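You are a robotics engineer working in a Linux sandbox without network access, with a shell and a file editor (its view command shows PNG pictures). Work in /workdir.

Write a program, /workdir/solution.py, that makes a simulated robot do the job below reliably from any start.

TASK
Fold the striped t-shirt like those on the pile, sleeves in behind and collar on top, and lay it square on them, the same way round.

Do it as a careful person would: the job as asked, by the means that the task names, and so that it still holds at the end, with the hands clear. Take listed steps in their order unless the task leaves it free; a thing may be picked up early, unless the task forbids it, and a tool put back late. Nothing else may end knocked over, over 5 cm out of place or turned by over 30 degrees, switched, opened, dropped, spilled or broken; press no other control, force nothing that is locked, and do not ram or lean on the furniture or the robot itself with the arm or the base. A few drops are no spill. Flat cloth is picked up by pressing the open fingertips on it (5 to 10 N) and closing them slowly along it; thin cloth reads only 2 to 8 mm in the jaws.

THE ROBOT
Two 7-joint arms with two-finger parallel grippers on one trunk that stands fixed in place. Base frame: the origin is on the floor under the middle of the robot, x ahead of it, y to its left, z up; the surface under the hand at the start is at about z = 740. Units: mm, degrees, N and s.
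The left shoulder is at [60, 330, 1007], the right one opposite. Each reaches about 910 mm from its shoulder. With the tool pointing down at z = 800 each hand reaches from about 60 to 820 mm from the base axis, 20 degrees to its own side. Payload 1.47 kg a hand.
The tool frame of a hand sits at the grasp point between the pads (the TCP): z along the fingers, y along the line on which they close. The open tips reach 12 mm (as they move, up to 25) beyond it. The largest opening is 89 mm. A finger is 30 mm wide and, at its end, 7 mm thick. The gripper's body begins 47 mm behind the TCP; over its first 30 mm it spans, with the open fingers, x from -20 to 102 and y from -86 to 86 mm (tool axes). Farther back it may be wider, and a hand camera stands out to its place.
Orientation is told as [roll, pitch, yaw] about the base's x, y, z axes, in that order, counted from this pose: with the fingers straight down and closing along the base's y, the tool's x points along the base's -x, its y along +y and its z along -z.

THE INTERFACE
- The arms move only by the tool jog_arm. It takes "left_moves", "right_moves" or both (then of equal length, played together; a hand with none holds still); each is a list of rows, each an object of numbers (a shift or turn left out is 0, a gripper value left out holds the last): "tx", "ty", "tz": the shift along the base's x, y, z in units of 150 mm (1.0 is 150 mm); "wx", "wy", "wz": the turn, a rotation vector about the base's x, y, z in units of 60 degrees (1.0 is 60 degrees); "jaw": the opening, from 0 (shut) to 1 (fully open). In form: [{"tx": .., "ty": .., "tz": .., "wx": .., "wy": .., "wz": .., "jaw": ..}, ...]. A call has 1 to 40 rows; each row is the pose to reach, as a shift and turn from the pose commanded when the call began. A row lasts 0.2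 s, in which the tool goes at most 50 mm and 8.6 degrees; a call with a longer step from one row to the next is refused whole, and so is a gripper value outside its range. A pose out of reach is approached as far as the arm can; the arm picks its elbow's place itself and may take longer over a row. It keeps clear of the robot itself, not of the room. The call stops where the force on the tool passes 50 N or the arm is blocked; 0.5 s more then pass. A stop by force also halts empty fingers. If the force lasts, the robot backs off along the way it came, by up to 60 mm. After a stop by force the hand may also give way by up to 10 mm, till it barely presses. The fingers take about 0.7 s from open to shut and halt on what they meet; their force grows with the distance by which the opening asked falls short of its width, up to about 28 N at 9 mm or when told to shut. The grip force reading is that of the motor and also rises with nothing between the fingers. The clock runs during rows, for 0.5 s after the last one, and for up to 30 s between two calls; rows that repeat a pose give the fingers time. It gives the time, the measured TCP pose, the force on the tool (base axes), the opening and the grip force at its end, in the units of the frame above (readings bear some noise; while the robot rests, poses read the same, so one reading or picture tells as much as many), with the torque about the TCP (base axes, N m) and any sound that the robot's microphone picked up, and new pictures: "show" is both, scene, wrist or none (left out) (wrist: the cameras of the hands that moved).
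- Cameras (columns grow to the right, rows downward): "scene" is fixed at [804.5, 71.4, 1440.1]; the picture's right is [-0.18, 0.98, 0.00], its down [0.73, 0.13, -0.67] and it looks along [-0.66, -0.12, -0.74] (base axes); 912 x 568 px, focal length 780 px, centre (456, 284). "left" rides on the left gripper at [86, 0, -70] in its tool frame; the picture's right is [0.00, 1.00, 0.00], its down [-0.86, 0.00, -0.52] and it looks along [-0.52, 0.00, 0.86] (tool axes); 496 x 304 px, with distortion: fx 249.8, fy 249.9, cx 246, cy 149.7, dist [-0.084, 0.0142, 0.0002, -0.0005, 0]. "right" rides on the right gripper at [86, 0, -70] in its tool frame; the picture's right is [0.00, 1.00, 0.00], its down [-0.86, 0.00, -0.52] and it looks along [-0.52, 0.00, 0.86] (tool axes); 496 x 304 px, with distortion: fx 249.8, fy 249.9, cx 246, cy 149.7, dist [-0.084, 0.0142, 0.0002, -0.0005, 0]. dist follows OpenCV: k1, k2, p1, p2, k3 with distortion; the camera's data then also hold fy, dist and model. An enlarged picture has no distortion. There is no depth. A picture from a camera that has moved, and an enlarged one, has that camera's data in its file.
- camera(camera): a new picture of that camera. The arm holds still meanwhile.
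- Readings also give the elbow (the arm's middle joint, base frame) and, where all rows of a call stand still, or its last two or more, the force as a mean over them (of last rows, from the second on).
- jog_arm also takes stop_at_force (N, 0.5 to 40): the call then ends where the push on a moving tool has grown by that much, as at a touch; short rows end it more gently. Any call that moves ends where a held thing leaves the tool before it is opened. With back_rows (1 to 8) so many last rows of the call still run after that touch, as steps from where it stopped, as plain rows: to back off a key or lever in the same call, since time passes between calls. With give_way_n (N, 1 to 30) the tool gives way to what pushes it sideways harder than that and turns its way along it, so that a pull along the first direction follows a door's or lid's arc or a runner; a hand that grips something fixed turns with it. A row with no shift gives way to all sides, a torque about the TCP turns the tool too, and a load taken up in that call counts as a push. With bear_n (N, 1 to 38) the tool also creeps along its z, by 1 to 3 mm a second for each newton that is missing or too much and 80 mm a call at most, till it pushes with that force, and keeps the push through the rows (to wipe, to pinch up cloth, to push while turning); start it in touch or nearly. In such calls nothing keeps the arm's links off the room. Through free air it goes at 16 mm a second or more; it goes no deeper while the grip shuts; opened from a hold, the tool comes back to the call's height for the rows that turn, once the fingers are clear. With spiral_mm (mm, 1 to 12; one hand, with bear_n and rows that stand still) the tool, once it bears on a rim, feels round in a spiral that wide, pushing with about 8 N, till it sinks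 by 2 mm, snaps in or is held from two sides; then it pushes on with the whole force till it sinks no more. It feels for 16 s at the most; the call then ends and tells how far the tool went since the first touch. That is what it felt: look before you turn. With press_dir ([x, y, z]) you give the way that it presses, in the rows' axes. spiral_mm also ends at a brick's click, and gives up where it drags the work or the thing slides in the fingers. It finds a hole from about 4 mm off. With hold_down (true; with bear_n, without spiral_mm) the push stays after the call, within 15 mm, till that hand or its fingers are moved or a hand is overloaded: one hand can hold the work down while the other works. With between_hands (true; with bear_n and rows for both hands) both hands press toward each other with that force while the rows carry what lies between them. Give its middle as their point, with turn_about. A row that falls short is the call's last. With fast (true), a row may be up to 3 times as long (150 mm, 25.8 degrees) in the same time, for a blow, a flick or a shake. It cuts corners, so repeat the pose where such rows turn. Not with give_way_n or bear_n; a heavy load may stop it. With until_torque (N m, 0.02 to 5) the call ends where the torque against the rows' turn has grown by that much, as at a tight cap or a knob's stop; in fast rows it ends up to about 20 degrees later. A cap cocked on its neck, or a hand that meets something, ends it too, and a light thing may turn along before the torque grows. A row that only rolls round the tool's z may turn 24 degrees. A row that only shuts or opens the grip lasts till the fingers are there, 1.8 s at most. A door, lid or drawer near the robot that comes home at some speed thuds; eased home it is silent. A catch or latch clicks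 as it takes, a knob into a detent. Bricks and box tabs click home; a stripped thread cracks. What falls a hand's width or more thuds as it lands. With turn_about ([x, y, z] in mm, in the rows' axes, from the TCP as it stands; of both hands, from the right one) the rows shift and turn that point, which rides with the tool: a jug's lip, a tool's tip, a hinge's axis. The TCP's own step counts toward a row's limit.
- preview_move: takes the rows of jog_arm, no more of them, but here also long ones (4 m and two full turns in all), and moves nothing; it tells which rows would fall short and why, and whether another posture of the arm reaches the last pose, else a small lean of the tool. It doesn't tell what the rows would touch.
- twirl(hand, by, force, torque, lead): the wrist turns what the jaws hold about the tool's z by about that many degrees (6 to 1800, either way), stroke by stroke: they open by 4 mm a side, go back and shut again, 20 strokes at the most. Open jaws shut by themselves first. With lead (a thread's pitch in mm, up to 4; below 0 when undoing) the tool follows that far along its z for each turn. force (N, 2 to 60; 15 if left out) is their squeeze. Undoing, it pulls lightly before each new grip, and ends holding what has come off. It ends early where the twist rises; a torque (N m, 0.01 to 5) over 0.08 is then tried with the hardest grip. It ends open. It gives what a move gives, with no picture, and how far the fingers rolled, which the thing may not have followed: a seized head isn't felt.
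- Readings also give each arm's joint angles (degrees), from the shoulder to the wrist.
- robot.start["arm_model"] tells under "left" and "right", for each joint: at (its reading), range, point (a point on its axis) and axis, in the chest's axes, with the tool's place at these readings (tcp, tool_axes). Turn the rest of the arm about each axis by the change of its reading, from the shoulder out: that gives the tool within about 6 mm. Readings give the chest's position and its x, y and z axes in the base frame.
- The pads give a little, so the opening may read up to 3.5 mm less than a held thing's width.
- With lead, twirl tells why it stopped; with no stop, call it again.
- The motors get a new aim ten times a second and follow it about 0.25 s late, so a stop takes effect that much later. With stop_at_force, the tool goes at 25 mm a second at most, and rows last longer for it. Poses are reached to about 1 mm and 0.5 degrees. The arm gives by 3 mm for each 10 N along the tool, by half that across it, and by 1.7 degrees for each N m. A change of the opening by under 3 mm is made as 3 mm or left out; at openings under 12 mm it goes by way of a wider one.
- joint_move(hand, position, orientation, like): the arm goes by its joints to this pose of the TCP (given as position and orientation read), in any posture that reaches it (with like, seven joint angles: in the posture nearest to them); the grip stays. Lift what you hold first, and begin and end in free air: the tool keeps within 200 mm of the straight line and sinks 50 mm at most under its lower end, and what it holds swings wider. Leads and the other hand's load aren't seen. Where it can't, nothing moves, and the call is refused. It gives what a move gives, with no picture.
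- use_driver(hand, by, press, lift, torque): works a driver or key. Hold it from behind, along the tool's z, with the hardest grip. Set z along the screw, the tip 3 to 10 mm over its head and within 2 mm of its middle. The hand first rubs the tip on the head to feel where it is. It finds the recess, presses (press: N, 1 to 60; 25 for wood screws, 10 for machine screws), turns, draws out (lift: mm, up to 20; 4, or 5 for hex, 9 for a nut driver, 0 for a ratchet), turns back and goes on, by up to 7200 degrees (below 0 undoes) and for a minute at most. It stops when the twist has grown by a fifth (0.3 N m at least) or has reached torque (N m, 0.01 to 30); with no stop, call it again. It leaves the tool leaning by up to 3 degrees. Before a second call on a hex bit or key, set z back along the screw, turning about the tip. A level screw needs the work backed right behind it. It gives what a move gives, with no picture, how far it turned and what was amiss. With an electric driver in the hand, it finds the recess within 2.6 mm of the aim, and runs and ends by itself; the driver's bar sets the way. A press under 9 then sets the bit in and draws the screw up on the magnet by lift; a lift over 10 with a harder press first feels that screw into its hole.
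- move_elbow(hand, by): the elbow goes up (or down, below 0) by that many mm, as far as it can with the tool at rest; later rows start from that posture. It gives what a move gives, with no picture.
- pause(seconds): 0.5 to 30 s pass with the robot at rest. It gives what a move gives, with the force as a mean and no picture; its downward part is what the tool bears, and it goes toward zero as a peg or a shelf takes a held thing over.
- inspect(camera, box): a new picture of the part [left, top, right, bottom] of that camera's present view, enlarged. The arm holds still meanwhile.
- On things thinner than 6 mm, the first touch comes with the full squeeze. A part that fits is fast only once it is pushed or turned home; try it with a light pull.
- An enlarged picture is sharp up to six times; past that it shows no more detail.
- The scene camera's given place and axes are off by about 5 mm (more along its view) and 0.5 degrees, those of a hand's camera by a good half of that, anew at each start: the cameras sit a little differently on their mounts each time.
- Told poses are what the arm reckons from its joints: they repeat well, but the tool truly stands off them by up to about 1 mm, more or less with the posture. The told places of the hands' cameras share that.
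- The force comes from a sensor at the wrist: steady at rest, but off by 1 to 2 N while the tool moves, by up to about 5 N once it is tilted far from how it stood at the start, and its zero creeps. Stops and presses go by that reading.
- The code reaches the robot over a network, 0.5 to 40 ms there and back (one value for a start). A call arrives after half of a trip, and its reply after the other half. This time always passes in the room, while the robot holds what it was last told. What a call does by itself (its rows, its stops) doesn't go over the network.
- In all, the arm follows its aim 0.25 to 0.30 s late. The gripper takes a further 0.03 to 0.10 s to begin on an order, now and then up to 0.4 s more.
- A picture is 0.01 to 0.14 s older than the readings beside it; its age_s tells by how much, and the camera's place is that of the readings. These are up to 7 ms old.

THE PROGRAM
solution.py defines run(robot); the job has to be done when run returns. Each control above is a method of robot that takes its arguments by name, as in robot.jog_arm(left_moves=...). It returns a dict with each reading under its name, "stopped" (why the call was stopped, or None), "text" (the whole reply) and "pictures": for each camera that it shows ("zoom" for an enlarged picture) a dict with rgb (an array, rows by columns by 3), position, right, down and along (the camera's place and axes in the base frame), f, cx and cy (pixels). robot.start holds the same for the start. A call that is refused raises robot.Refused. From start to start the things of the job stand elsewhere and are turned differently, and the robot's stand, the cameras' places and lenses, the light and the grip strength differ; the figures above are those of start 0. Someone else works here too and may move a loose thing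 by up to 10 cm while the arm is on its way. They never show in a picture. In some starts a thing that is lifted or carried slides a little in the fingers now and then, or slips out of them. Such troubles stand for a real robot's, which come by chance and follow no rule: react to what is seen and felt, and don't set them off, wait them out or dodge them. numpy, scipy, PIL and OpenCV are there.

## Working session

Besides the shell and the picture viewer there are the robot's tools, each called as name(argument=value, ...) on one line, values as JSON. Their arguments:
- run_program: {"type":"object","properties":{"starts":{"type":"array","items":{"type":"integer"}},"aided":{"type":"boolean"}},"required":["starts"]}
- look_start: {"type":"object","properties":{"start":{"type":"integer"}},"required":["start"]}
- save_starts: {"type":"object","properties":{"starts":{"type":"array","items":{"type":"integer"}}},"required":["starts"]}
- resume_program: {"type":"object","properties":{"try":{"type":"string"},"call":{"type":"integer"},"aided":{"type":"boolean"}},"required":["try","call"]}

Start 0 reads:
t: 0.0
left_position: [419.4, 195.5, 1060.5]
left_orientation: [0.1, 0.0, 0.0]
left_wrist_force: [0.0, 0.0, 0.0]
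left_moment: [0.0, 0.0, 0.0]
left_finger_gap: 89.0
left_gripper_force: 0.0
left_joint angles: [38.3, -19.3, -14.9, 120.3, -5.1, 78.5, -154.7]
left_elbow: [29.9, 370.9, 1300.1]
right_position: [454.4, -218.1, 974.0]
right_orientation: [0.0, 0.0, 0.0]
right_wrist_force: [0.0, 0.0, 0.0]
right_moment: [0.0, 0.0, 0.0]
right_finger_gap: 89.0
right_gripper_force: 0.1
right_joint angles: [79.5, -22.8, -57.1, 127.3, -20.7, 66.9, -147.1]
right_elbow: [88.1, -423.9, 1288.1]
chest position: [0.1, 0.0, 1007.0]
chest axes: [[1.0, 0.0004, 0.0], [-0.0004, 1.0, 0.0], [0.0, 0.0, 1.0]]
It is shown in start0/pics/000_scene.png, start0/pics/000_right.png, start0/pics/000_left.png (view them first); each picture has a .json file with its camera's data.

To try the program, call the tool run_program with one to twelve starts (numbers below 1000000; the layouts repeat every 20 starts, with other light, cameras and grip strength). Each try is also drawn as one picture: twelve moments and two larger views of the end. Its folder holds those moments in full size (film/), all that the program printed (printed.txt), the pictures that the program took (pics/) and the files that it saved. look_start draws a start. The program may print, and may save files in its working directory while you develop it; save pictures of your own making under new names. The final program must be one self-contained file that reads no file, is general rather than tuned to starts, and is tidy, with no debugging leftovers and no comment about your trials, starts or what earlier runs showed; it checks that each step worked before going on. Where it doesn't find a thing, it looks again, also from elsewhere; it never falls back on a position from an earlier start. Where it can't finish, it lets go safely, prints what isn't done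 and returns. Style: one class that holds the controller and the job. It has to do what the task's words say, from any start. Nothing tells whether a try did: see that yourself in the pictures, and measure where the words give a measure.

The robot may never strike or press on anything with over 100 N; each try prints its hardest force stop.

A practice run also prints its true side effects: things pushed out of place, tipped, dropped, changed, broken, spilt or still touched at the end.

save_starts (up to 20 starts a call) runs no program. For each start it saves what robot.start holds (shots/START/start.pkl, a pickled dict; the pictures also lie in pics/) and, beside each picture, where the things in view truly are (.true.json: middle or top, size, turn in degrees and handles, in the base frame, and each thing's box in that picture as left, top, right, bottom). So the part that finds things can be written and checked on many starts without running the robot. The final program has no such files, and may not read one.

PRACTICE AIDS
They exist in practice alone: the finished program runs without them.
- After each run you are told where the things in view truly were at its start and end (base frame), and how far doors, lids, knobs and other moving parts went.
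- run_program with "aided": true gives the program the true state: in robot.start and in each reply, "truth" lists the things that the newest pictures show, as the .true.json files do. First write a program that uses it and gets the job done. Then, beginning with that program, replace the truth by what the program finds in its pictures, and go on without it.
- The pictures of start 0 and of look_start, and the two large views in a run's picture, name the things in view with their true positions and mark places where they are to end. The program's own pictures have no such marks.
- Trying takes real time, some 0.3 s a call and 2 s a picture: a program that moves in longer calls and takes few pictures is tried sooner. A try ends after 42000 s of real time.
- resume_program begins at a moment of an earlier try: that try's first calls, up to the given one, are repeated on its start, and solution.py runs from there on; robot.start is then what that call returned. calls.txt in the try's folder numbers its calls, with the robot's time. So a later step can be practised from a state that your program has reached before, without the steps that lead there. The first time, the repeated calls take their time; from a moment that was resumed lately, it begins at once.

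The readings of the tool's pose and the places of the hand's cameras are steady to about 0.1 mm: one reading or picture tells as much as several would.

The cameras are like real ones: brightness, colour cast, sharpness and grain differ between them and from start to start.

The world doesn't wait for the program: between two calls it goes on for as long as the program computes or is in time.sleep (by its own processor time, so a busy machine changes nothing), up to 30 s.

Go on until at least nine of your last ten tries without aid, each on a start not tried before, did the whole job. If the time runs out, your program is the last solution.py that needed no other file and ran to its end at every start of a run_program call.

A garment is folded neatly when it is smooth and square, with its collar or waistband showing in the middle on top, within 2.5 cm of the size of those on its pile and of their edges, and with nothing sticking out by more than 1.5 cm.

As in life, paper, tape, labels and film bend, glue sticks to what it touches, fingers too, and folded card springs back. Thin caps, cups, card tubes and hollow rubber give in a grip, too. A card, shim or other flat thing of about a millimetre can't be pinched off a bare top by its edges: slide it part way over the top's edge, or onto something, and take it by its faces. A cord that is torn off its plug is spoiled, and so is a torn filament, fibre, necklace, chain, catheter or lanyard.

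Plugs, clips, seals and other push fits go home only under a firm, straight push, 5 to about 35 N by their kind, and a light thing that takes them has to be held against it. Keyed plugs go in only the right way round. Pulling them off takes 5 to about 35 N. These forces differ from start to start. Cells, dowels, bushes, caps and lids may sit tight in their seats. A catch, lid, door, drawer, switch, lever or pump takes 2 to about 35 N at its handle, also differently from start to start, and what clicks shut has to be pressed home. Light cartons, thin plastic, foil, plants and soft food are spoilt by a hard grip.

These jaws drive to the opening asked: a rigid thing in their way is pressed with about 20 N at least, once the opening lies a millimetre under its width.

```bash
cd /workdir && ls -laR . | head -60 && cat start0/pics/*.json && nproc && free -g && python3 -c "import sys, numpy, scipy, cv2, PIL; print(sys.version, numpy.__version__, scipy.__version__, cv2.__version__)"
```

```text
.:
total 16
drwxr-xr-x  4 agent agent 4096 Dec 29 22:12 .
drwxr-xr-x 22 root  root  4096 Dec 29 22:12 ..
drwxr-xr-x  2 agent agent 4096 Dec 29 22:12 pics
drwxr-xr-x  3 agent agent 4096 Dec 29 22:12 start0

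./pics:
total 8
drwxr-xr-x 2 agent agent 4096 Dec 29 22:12 .
drwxr-xr-x 4 agent agent 4096 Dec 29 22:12 ..

./start0:
total 12
drwxr-xr-x 3 agent agent 4096 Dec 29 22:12 .
drwxr-xr-x 4 agent agent 4096 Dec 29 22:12 ..
drwxr-xr-x 2 agent agent 4096 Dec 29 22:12 pics

./start0/pics:
total 1128
drwxr-xr-x 2 agent agent   4096 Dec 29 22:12 .
drwxr-xr-x 3 agent agent   4096 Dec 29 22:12 ..
-rw-r--r-- 1 agent agent    270 Jan  1  1970 000_left.json
-rw-r--r-- 1 agent agent 203809 Jan  1  1970 000_left.png
-rw-r--r-- 1 agent agent    272 Jan  1  1970 000_right.json
-rw-r--r-- 1 agent agent 215905 Jan  1  1970 000_right.png
-rw-r--r-- 1 agent agent    195 Jan  1  1970 000_scene.json
-rw-r--r-- 1 agent agent 711342 Jan  1  1970 000_scene.png
{"position": [332.9, 195.3, 1130.8], "right": [-0.002, 1.0, 0.0023], "down": [0.8564, 0.0005, 0.5161], "along": [0.5161, 0.0031, -0.8564], "f": 249.8, "cx": 246.0, "cy": 149.7, "fy": 249.9, "dist": [-0.084, 0.0142, 0.0002, -0.0005, 0], "model": "radial", "age_s": 0.018}{"position": [367.5, -218.0, 1042.9], "right": [-0.0019, 1.0, 0.0003], "down": [0.8568, 0.0014, 0.5157], "along": [0.5157, 0.0013, -0.8568], "f": 249.8, "cx": 246.0, "cy": 149.7, "fy": 249.9, "dist": [-0.084, 0.0142, 0.0002, -0.0005, 0], "model": "radial", "age_s": 0.019}{"position": [804.5, 71.4, 1440.1], "right": [-0.1776, 0.9841, 0.0], "down": [0.7295, 0.1317, -0.6712], "along": [-0.6605, -0.1192, -0.7413], "f": 780.3, "cx": 456.0, "cy": 284.0, "age_s": 0.037}2
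               total        used        free      shared  buff/cache   available
Mem:               3           0           3           0           0           3
Swap:              0           0           0
3.13.15 (main, Aug  5 2026, 12:25:43) [GCC 15.3.0] 2.3.5 1.16.1 4.12.0
```

View /workdir/start0/pics/000_scene.png

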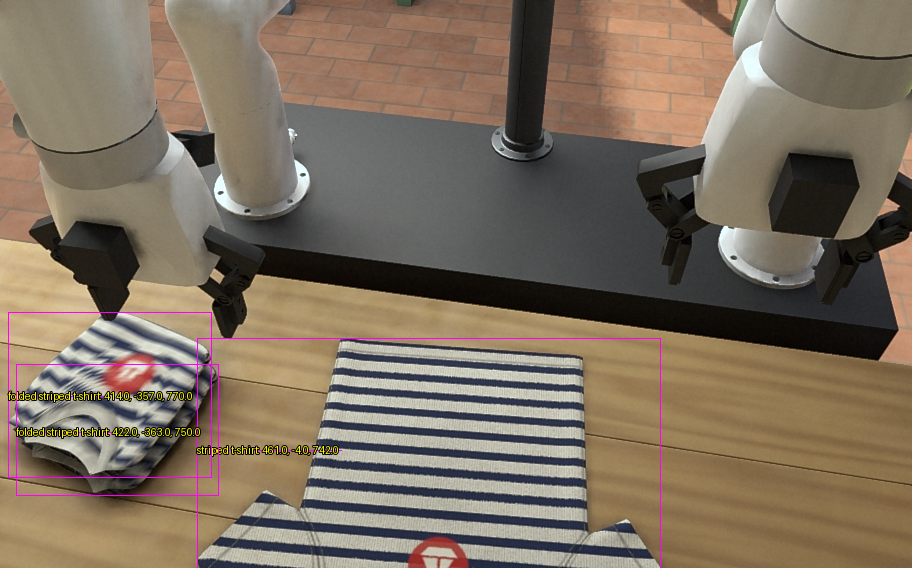

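View /workdir/start0/pics/000_left.png

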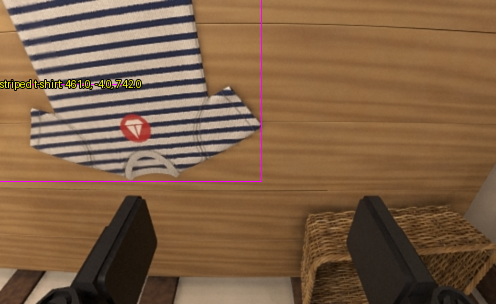

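View /workdir/start0/pics/000_right.png

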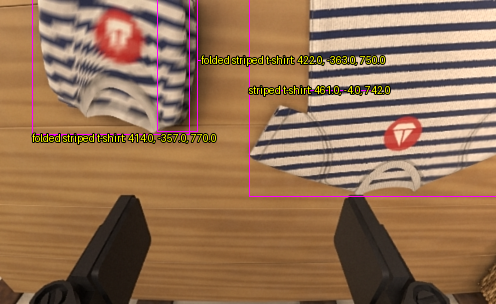

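save_starts(starts=[0,1,2,3,4,5,6,7,8,9,10,11,12,13,14,15,16,17,18,19])

```text
shots/0: start.pkl, pics/000_scene.true.json, pics/000_right.true.json, pics/000_left.true.json
shots/1: start.pkl, pics/000_scene.true.json, pics/000_right.true.json, pics/000_left.true.json
shots/2: start.pkl, pics/000_scene.true.json, pics/000_right.true.json, pics/000_left.true.json
shots/3: start.pkl, pics/000_scene.true.json, pics/000_right.true.json, pics/000_left.true.json
shots/4: start.pkl, pics/000_scene.true.json, pics/000_right.true.json, pics/000_left.true.json
shots/5: start.pkl, pics/000_scene.true.json, pics/000_right.true.json, pics/000_left.true.json
shots/6: start.pkl, pics/000_scene.true.json, pics/000_right.true.json, pics/000_left.true.json
shots/7: start.pkl, pics/000_scene.true.json, pics/000_right.true.json, pics/000_left.true.json
shots/8: start.pkl, pics/000_scene.true.json, pics/000_right.true.json, pics/000_left.true.json
shots/9: start.pkl, pics/000_scene.true.json, pics/000_right.true.json, pics/000_left.true.json
shots/10: start.pkl, pics/000_scene.true.json, pics/000_right.true.json, pics/000_left.true.json
shots/11: start.pkl, pics/000_scene.true.json, pics/000_right.true.json, pics/000_left.true.json
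shots/12: start.pkl, pics/000_scene.true.json, pics/000_right.true.json, pics/000_left.true.json
shots/13: start.pkl, pics/000_scene.true.json, pics/000_right.true.json, pics/000_left.true.json
shots/14: start.pkl, pics/000_scene.true.json, pics/000_right.true.json, pics/000_left.true.json
shots/15: start.pkl, pics/000_scene.true.json, pics/000_right.true.json, pics/000_left.true.json
shots/16: start.pkl, pics/000_scene.true.json, pics/000_right.true.json, pics/000_left.true.json
shots/17: start.pkl, pics/000_scene.true.json, pics/000_right.true.json, pics/000_left.true.json
shots/18: start.pkl, pics/000_scene.true.json, pics/000_right.true.json, pics/000_left.true.json
shots/19: start.pkl, pics/000_scene.true.json, pics/000_right.true.json, pics/000_left.true.json
```

look_start(start=1)

```text
t: 0.0
left_position: [456.8, 73.2, 1023.6]
left_orientation: [0.0, 0.0, 0.0]
left_wrist_force: [0.0, 0.0, 0.0]
left_moment: [0.0, 0.0, 0.0]
left_finger_gap: 88.8
left_gripper_force: 0.0
left_joint angles: [29.0, -1.1, 3.9, 108.8, 0.1, 72.2, -147.1]
left_elbow: [99.0, 303.9, 1301.1]
right_position: [381.7, -262.4, 1082.9]
right_orientation: [0.1, -0.2, -0.1]
right_wrist_force: [0.0, 0.0, 0.0]
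right_moment: [0.0, 0.0, 0.0]
right_finger_gap: 88.8
right_gripper_force: 0.0
right_joint angles: [74.0, -44.2, -40.7, 123.4, -27.1, 92.4, -138.9]
right_elbow: [45.1, -507.9, 1244.9]
chest position: [-0.1, -0.0, 1007.1]
chest axes: [[1.0, 0.0004, 0.0], [-0.0004, 1.0, 0.0], [0.0, 0.0, 1.0]]
pictures: runs/002_start1/pics/000_scene.png, runs/002_start1/pics/000_right.png, runs/002_start1/pics/000_left.png
```

```bash
cd /workdir && ls shots/0 shots/0/pics && for i in 0 1 2; do cat shots/$i/pics/000_scene.true.json; echo; done; python3 - <<'E'
import pickle
d=pickle.load(open('shots/0/start.pkl','rb'))
for k,v in d.items():
    if k=='pictures':
        for c,p in v.items():
            print(c,{a:(b.shape if hasattr(b,'shape') and a=='rgb' else b) for a,b in p.items()})
    else: print(k,repr(v)[:3000])
E
```

```text
shots/0:
pics
start.pkl

shots/0/pics:
000_left.json
000_left.png
000_left.true.json
000_right.json
000_right.png
000_right.true.json
000_scene.json
000_scene.png
000_scene.true.json
{"time_s": 0.0, "things": [{"name": "striped t-shirt", "centre": [461.0, -4.0, 742.0], "corners": [[267.0, 112.0, 742.0], [292.0, -156.0, 744.0], [568.0, -204.0, 743.0], [528.0, 212.0, 743.0]], "top_z": 749.0, "own_corners": [[267.0, 112.0, 742.0], [292.0, -156.0, 744.0], [568.0, -204.0, 743.0], [528.0, 212.0, 743.0]], "lies_open": 1.0, "neck": [621.0, 11.0, 742.0], "box": [197, 338, 660, 568]}, {"name": "folded striped t-shirt", "centre": [414.0, -357.0, 770.0], "size": [163.0, 178.0, 20.0], "yaw": -104.0, "tilt": 0, "foot_top_z": [760.0, 780.0], "box": [8, 312, 211, 477]}, {"name": "folded striped t-shirt", "centre": [422.0, -363.0, 750.0], "size": [163.0, 178.0, 20.0], "yaw": -107.0, "tilt": 0, "foot_top_z": [738.0, 762.0], "box": [16, 364, 218, 495]}]}
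{"time_s": 0.0, "things": [{"name": "striped t-shirt", "centre": [544.0, -54.0, 742.0], "corners": [[354.0, 71.0, 742.0], [369.0, -198.0, 744.0], [642.0, -258.0, 743.0], [620.0, 160.0, 743.0]], "top_z": 749.0, "own_corners": [[354.0, 71.0, 742.0], [369.0, -198.0, 744.0], [642.0, -258.0, 743.0], [620.0, 160.0, 743.0]], "lies_open": 1.0, "neck": [704.0, -45.0, 742.0], "box": [357, 330, 787, 568]}, {"name": "folded striped t-shirt", "centre": [512.0, -404.0, 770.0], "size": [163.0, 178.0, 20.0], "yaw": -109.0, "tilt": 0, "foot_top_z": [760.0, 780.0], "box": [85, 506, 255, 568]}, {"name": "folded striped t-shirt", "centre": [520.0, -410.0, 750.0], "size": [163.0, 178.0, 20.0], "yaw": -111.0, "tilt": 0, "foot_top_z": [738.0, 762.0], "box": [251, 526, 266, 568]}]}
{"time_s": 0.0, "things": [{"name": "striped t-shirt", "centre": [500.0, 29.0, 742.0], "corners": [[298.0, 131.0, 742.0], [344.0, -135.0, 744.0], [622.0, -163.0, 743.0], [552.0, 249.0, 743.0]], "top_z": 749.0, "own_corners": [[298.0, 131.0, 742.0], [344.0, -135.0, 744.0], [622.0, -163.0, 743.0], [552.0, 249.0, 743.0]], "lies_open": 1.0, "neck": [659.0, 56.0, 742.0], "box": [326, 344, 804, 568]}, {"name": "folded striped t-shirt", "centre": [350.0, -336.0, 770.0], "size": [163.0, 178.0, 20.0], "yaw": -90.0, "tilt": 0, "foot_top_z": [760.0, 780.0], "box": [100, 558, 152, 568]}, {"name": "folded striped t-shirt", "centre": [358.0, -333.0, 750.0], "size": [163.0, 178.0, 20.0], "yaw": -92.0, "tilt": 0, "foot_top_z": [738.0, 762.0]}]}
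stopped None
text 't: 0.0\nleft_position: [419.4, 195.5, 1060.5]\nleft_orientation: [0.1, 0.0, 0.0]\nleft_wrist_force: [0.0, 0.0, 0.0]\nleft_moment: [0.0, 0.0, 0.0]\nleft_finger_gap: 89.0\nleft_gripper_force: 0.0\nleft_joint angles: [38.3, -19.3, -14.9, 120.3, -5.1, 78.5, -154.7]\nleft_elbow: [29.9, 370.9, 1300.1]\nright_position: [454.4, -218.1, 974.0]\nright_orientation: [0.0, 0.0, 0.0]\nright_wrist_force: [0.0, 0.0, 0.0]\nright_moment: [0.0, 0.0, 0.0]\nright_finger_gap: 89.0\nright_gripper_force: 0.1\nright_joint angles: [79.5, -22.8, -57.1, 127.3, -20.7, 66.9, -147.1]\nright_elbow: [88.1, -423.9, 1288.1]\nchest position: [0.1, 0.0, 1007.0]\nchest axes: [[1.0, 0.0004, 0.0], [-0.0004, 1.0, 0.0], [0.0, 0.0, 1.0]]'
t 0.0
left_position [419.4, 195.5, 1060.5]
left_orientation [0.1, 0.0, 0.0]
left_wrist_force [0.0, 0.0, 0.0]
left_moment [0.0, 0.0, 0.0]
left_finger_gap 89.0
left_gripper_force 0.0
left_joint angles [38.3, -19.3, -14.9, 120.3, -5.1, 78.5, -154.7]
left_elbow [29.9, 370.9, 1300.1]
right_position [454.4, -218.1, 974.0]
right_orientation [0.0, 0.0, 0.0]
right_wrist_force [0.0, 0.0, 0.0]
right_moment [0.0, 0.0, 0.0]
right_finger_gap 89.0
right_gripper_force 0.1
right_joint angles [79.5, -22.8, -57.1, 127.3, -20.7, 66.9, -147.1]
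right_elbow [88.1, -423.9, 1288.1]
chest position [0.1, 0.0, 1007.0]
chest axes [[1.0, 0.0004, 0.0], [-0.0004, 1.0, 0.0], [0.0, 0.0, 1.0]]
scene {'position': array([ 804.5,   71.4, 1440.1]), 'right': array([-0.1776,  0.9841,  0.    ]), 'down': array([ 0.7295,  0.1317, -0.6712]), 'along': array([-0.6605, -0.1192, -0.7413]), 'f': 780.3, 'cx': 456.0, 'cy': 284.0, 'age_s': 0.037, 'rgb': (568, 912, 3)}
right {'position': array([ 367.5, -218. , 1042.9]), 'right': array([-1.9e-03,  1.0e+00,  3.0e-04]), 'down': array([0.8568, 0.0014, 0.5157]), 'along': array([ 0.5157,  0.0013, -0.8568]), 'f': 249.8, 'cx': 246.0, 'cy': 149.7, 'fy': 249.9, 'dist': array([-0.084 ,  0.0142,  0.0002, -0.0005,  0.    ]), 'model': 'radial', 'age_s': 0.019, 'rgb': (304, 496, 3)}
left {'position': array([ 332.9,  195.3, 1130.8]), 'right': array([-0.002 ,  1.    ,  0.0023]), 'down': array([8.564e-01, 5.000e-04, 5.161e-01]), 'along': array([ 0.5161,  0.0031, -0.8564]), 'f': 249.8, 'cx': 246.0, 'cy': 149.7, 'fy': 249.9, 'dist': array([-0.084 ,  0.0142,  0.0002, -0.0005,  0.    ]), 'model': 'radial', 'age_s': 0.018, 'rgb': (304, 496, 3)}
arm_model {'left': {'at': [38.33, -19.28, -14.89, 120.28, -5.11, 78.46, -154.71], 'range': [[-175.0, 175.0], [-116.0, 118.0], [-175.0, 175.0], [-3.0, 181.0], [-175.0, 175.0], [-95.0, 178.0], [-175.0, 175.0]], 'point': [[60.0, 330.0, 0.0], [60.0, 330.0, 0.0], [-15.9, 390.0, 276.6], [30.1, 370.9, 293.3], [350.4, 227.3, 300.3], [350.4, 227.3, 300.3], [419.2, 195.0, 203.3]], 'axis': [[0.0, 0.0, -1.0], [0.6202, 0.7844, 0.0], [0.259, -0.2048, -0.9439], [0.4091, 0.9085, -0.0848], [-0.8862, 0.4178, 0.2005], [0.4269, 0.9043, 0.0025], [-0.0007, -0.0024, 1.0]], 'slides': [False, False, False, False, False, False, False], 'tcp': [419.3, 195.4, 53.5], 'tool_axes': [[-1.0, -0.0004, -0.0007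], [-0.0004, 1.0, 0.0024], [0.0007, 0.0024, -1.0]]}, 'right': {'at': [79.52, -22.78, -57.14, 127.3, -20.69, 66.95, -147.07], 'range': [[-175.0, 175.0], [-116.0, 118.0], [-175.0, 175.0], [-3.0, 181.0], [-175.0, 175.0], [-95.0, 178.0], [-175.0, 175.0]], 'point': [[60.0, -330.0, 0.0], [60.0, -330.0, 0.0], [39.4, -441.6, 270.1], [87.5, -423.8, 281.2], [390.7, -259.9, 213.8], [390.7, -259.9, 213.8], [454.5, -218.5, 116.8]], 'axis': [[0.0, 0.0, 1.0], [-0.9833, 0.182, 0.0], [-0.0705, -0.3808, 0.922], [-0.3927, 0.8602, 0.3253], [0.7722, 0.5005, -0.3915], [-0.5438, 0.8392, 0.0002], [0.0, 0.0002, -1.0]], 'slides': [False, False, False, False, False, False, False], 'tcp': [454.4, -218.5, -33.0], 'tool_axes': [[-1.0, -0.0003, 0.0], [-0.0003, 1.0, 0.0002], [0.0, 0.0002, -1.0]]}}
```

```bash
cd /workdir && mkdir -p dev && python3 - <<'E'
import pickle,cv2,numpy as np
for part in range(2):
    ims=[]
    for i in range(part*10,part*10+10):
        d=pickle.load(open(f'shots/{i}/start.pkl','rb'))
        p=d['pictures']
        s=cv2.resize(p['scene']['rgb'],(488,304))
        row=np.hstack([s,p['right']['rgb'],p['left']['rgb']]).copy()
        cv2.putText(row,str(i),(5,25),0,1,(255,255,0),2)
        ims.append(row)
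    for j in range(2):
        cv2.imwrite(f'dev/m{part*2+j}.png',np.vstack(ims[j*5:j*5+5])[:,:,::-1])
E
```

```text
(no output)
```

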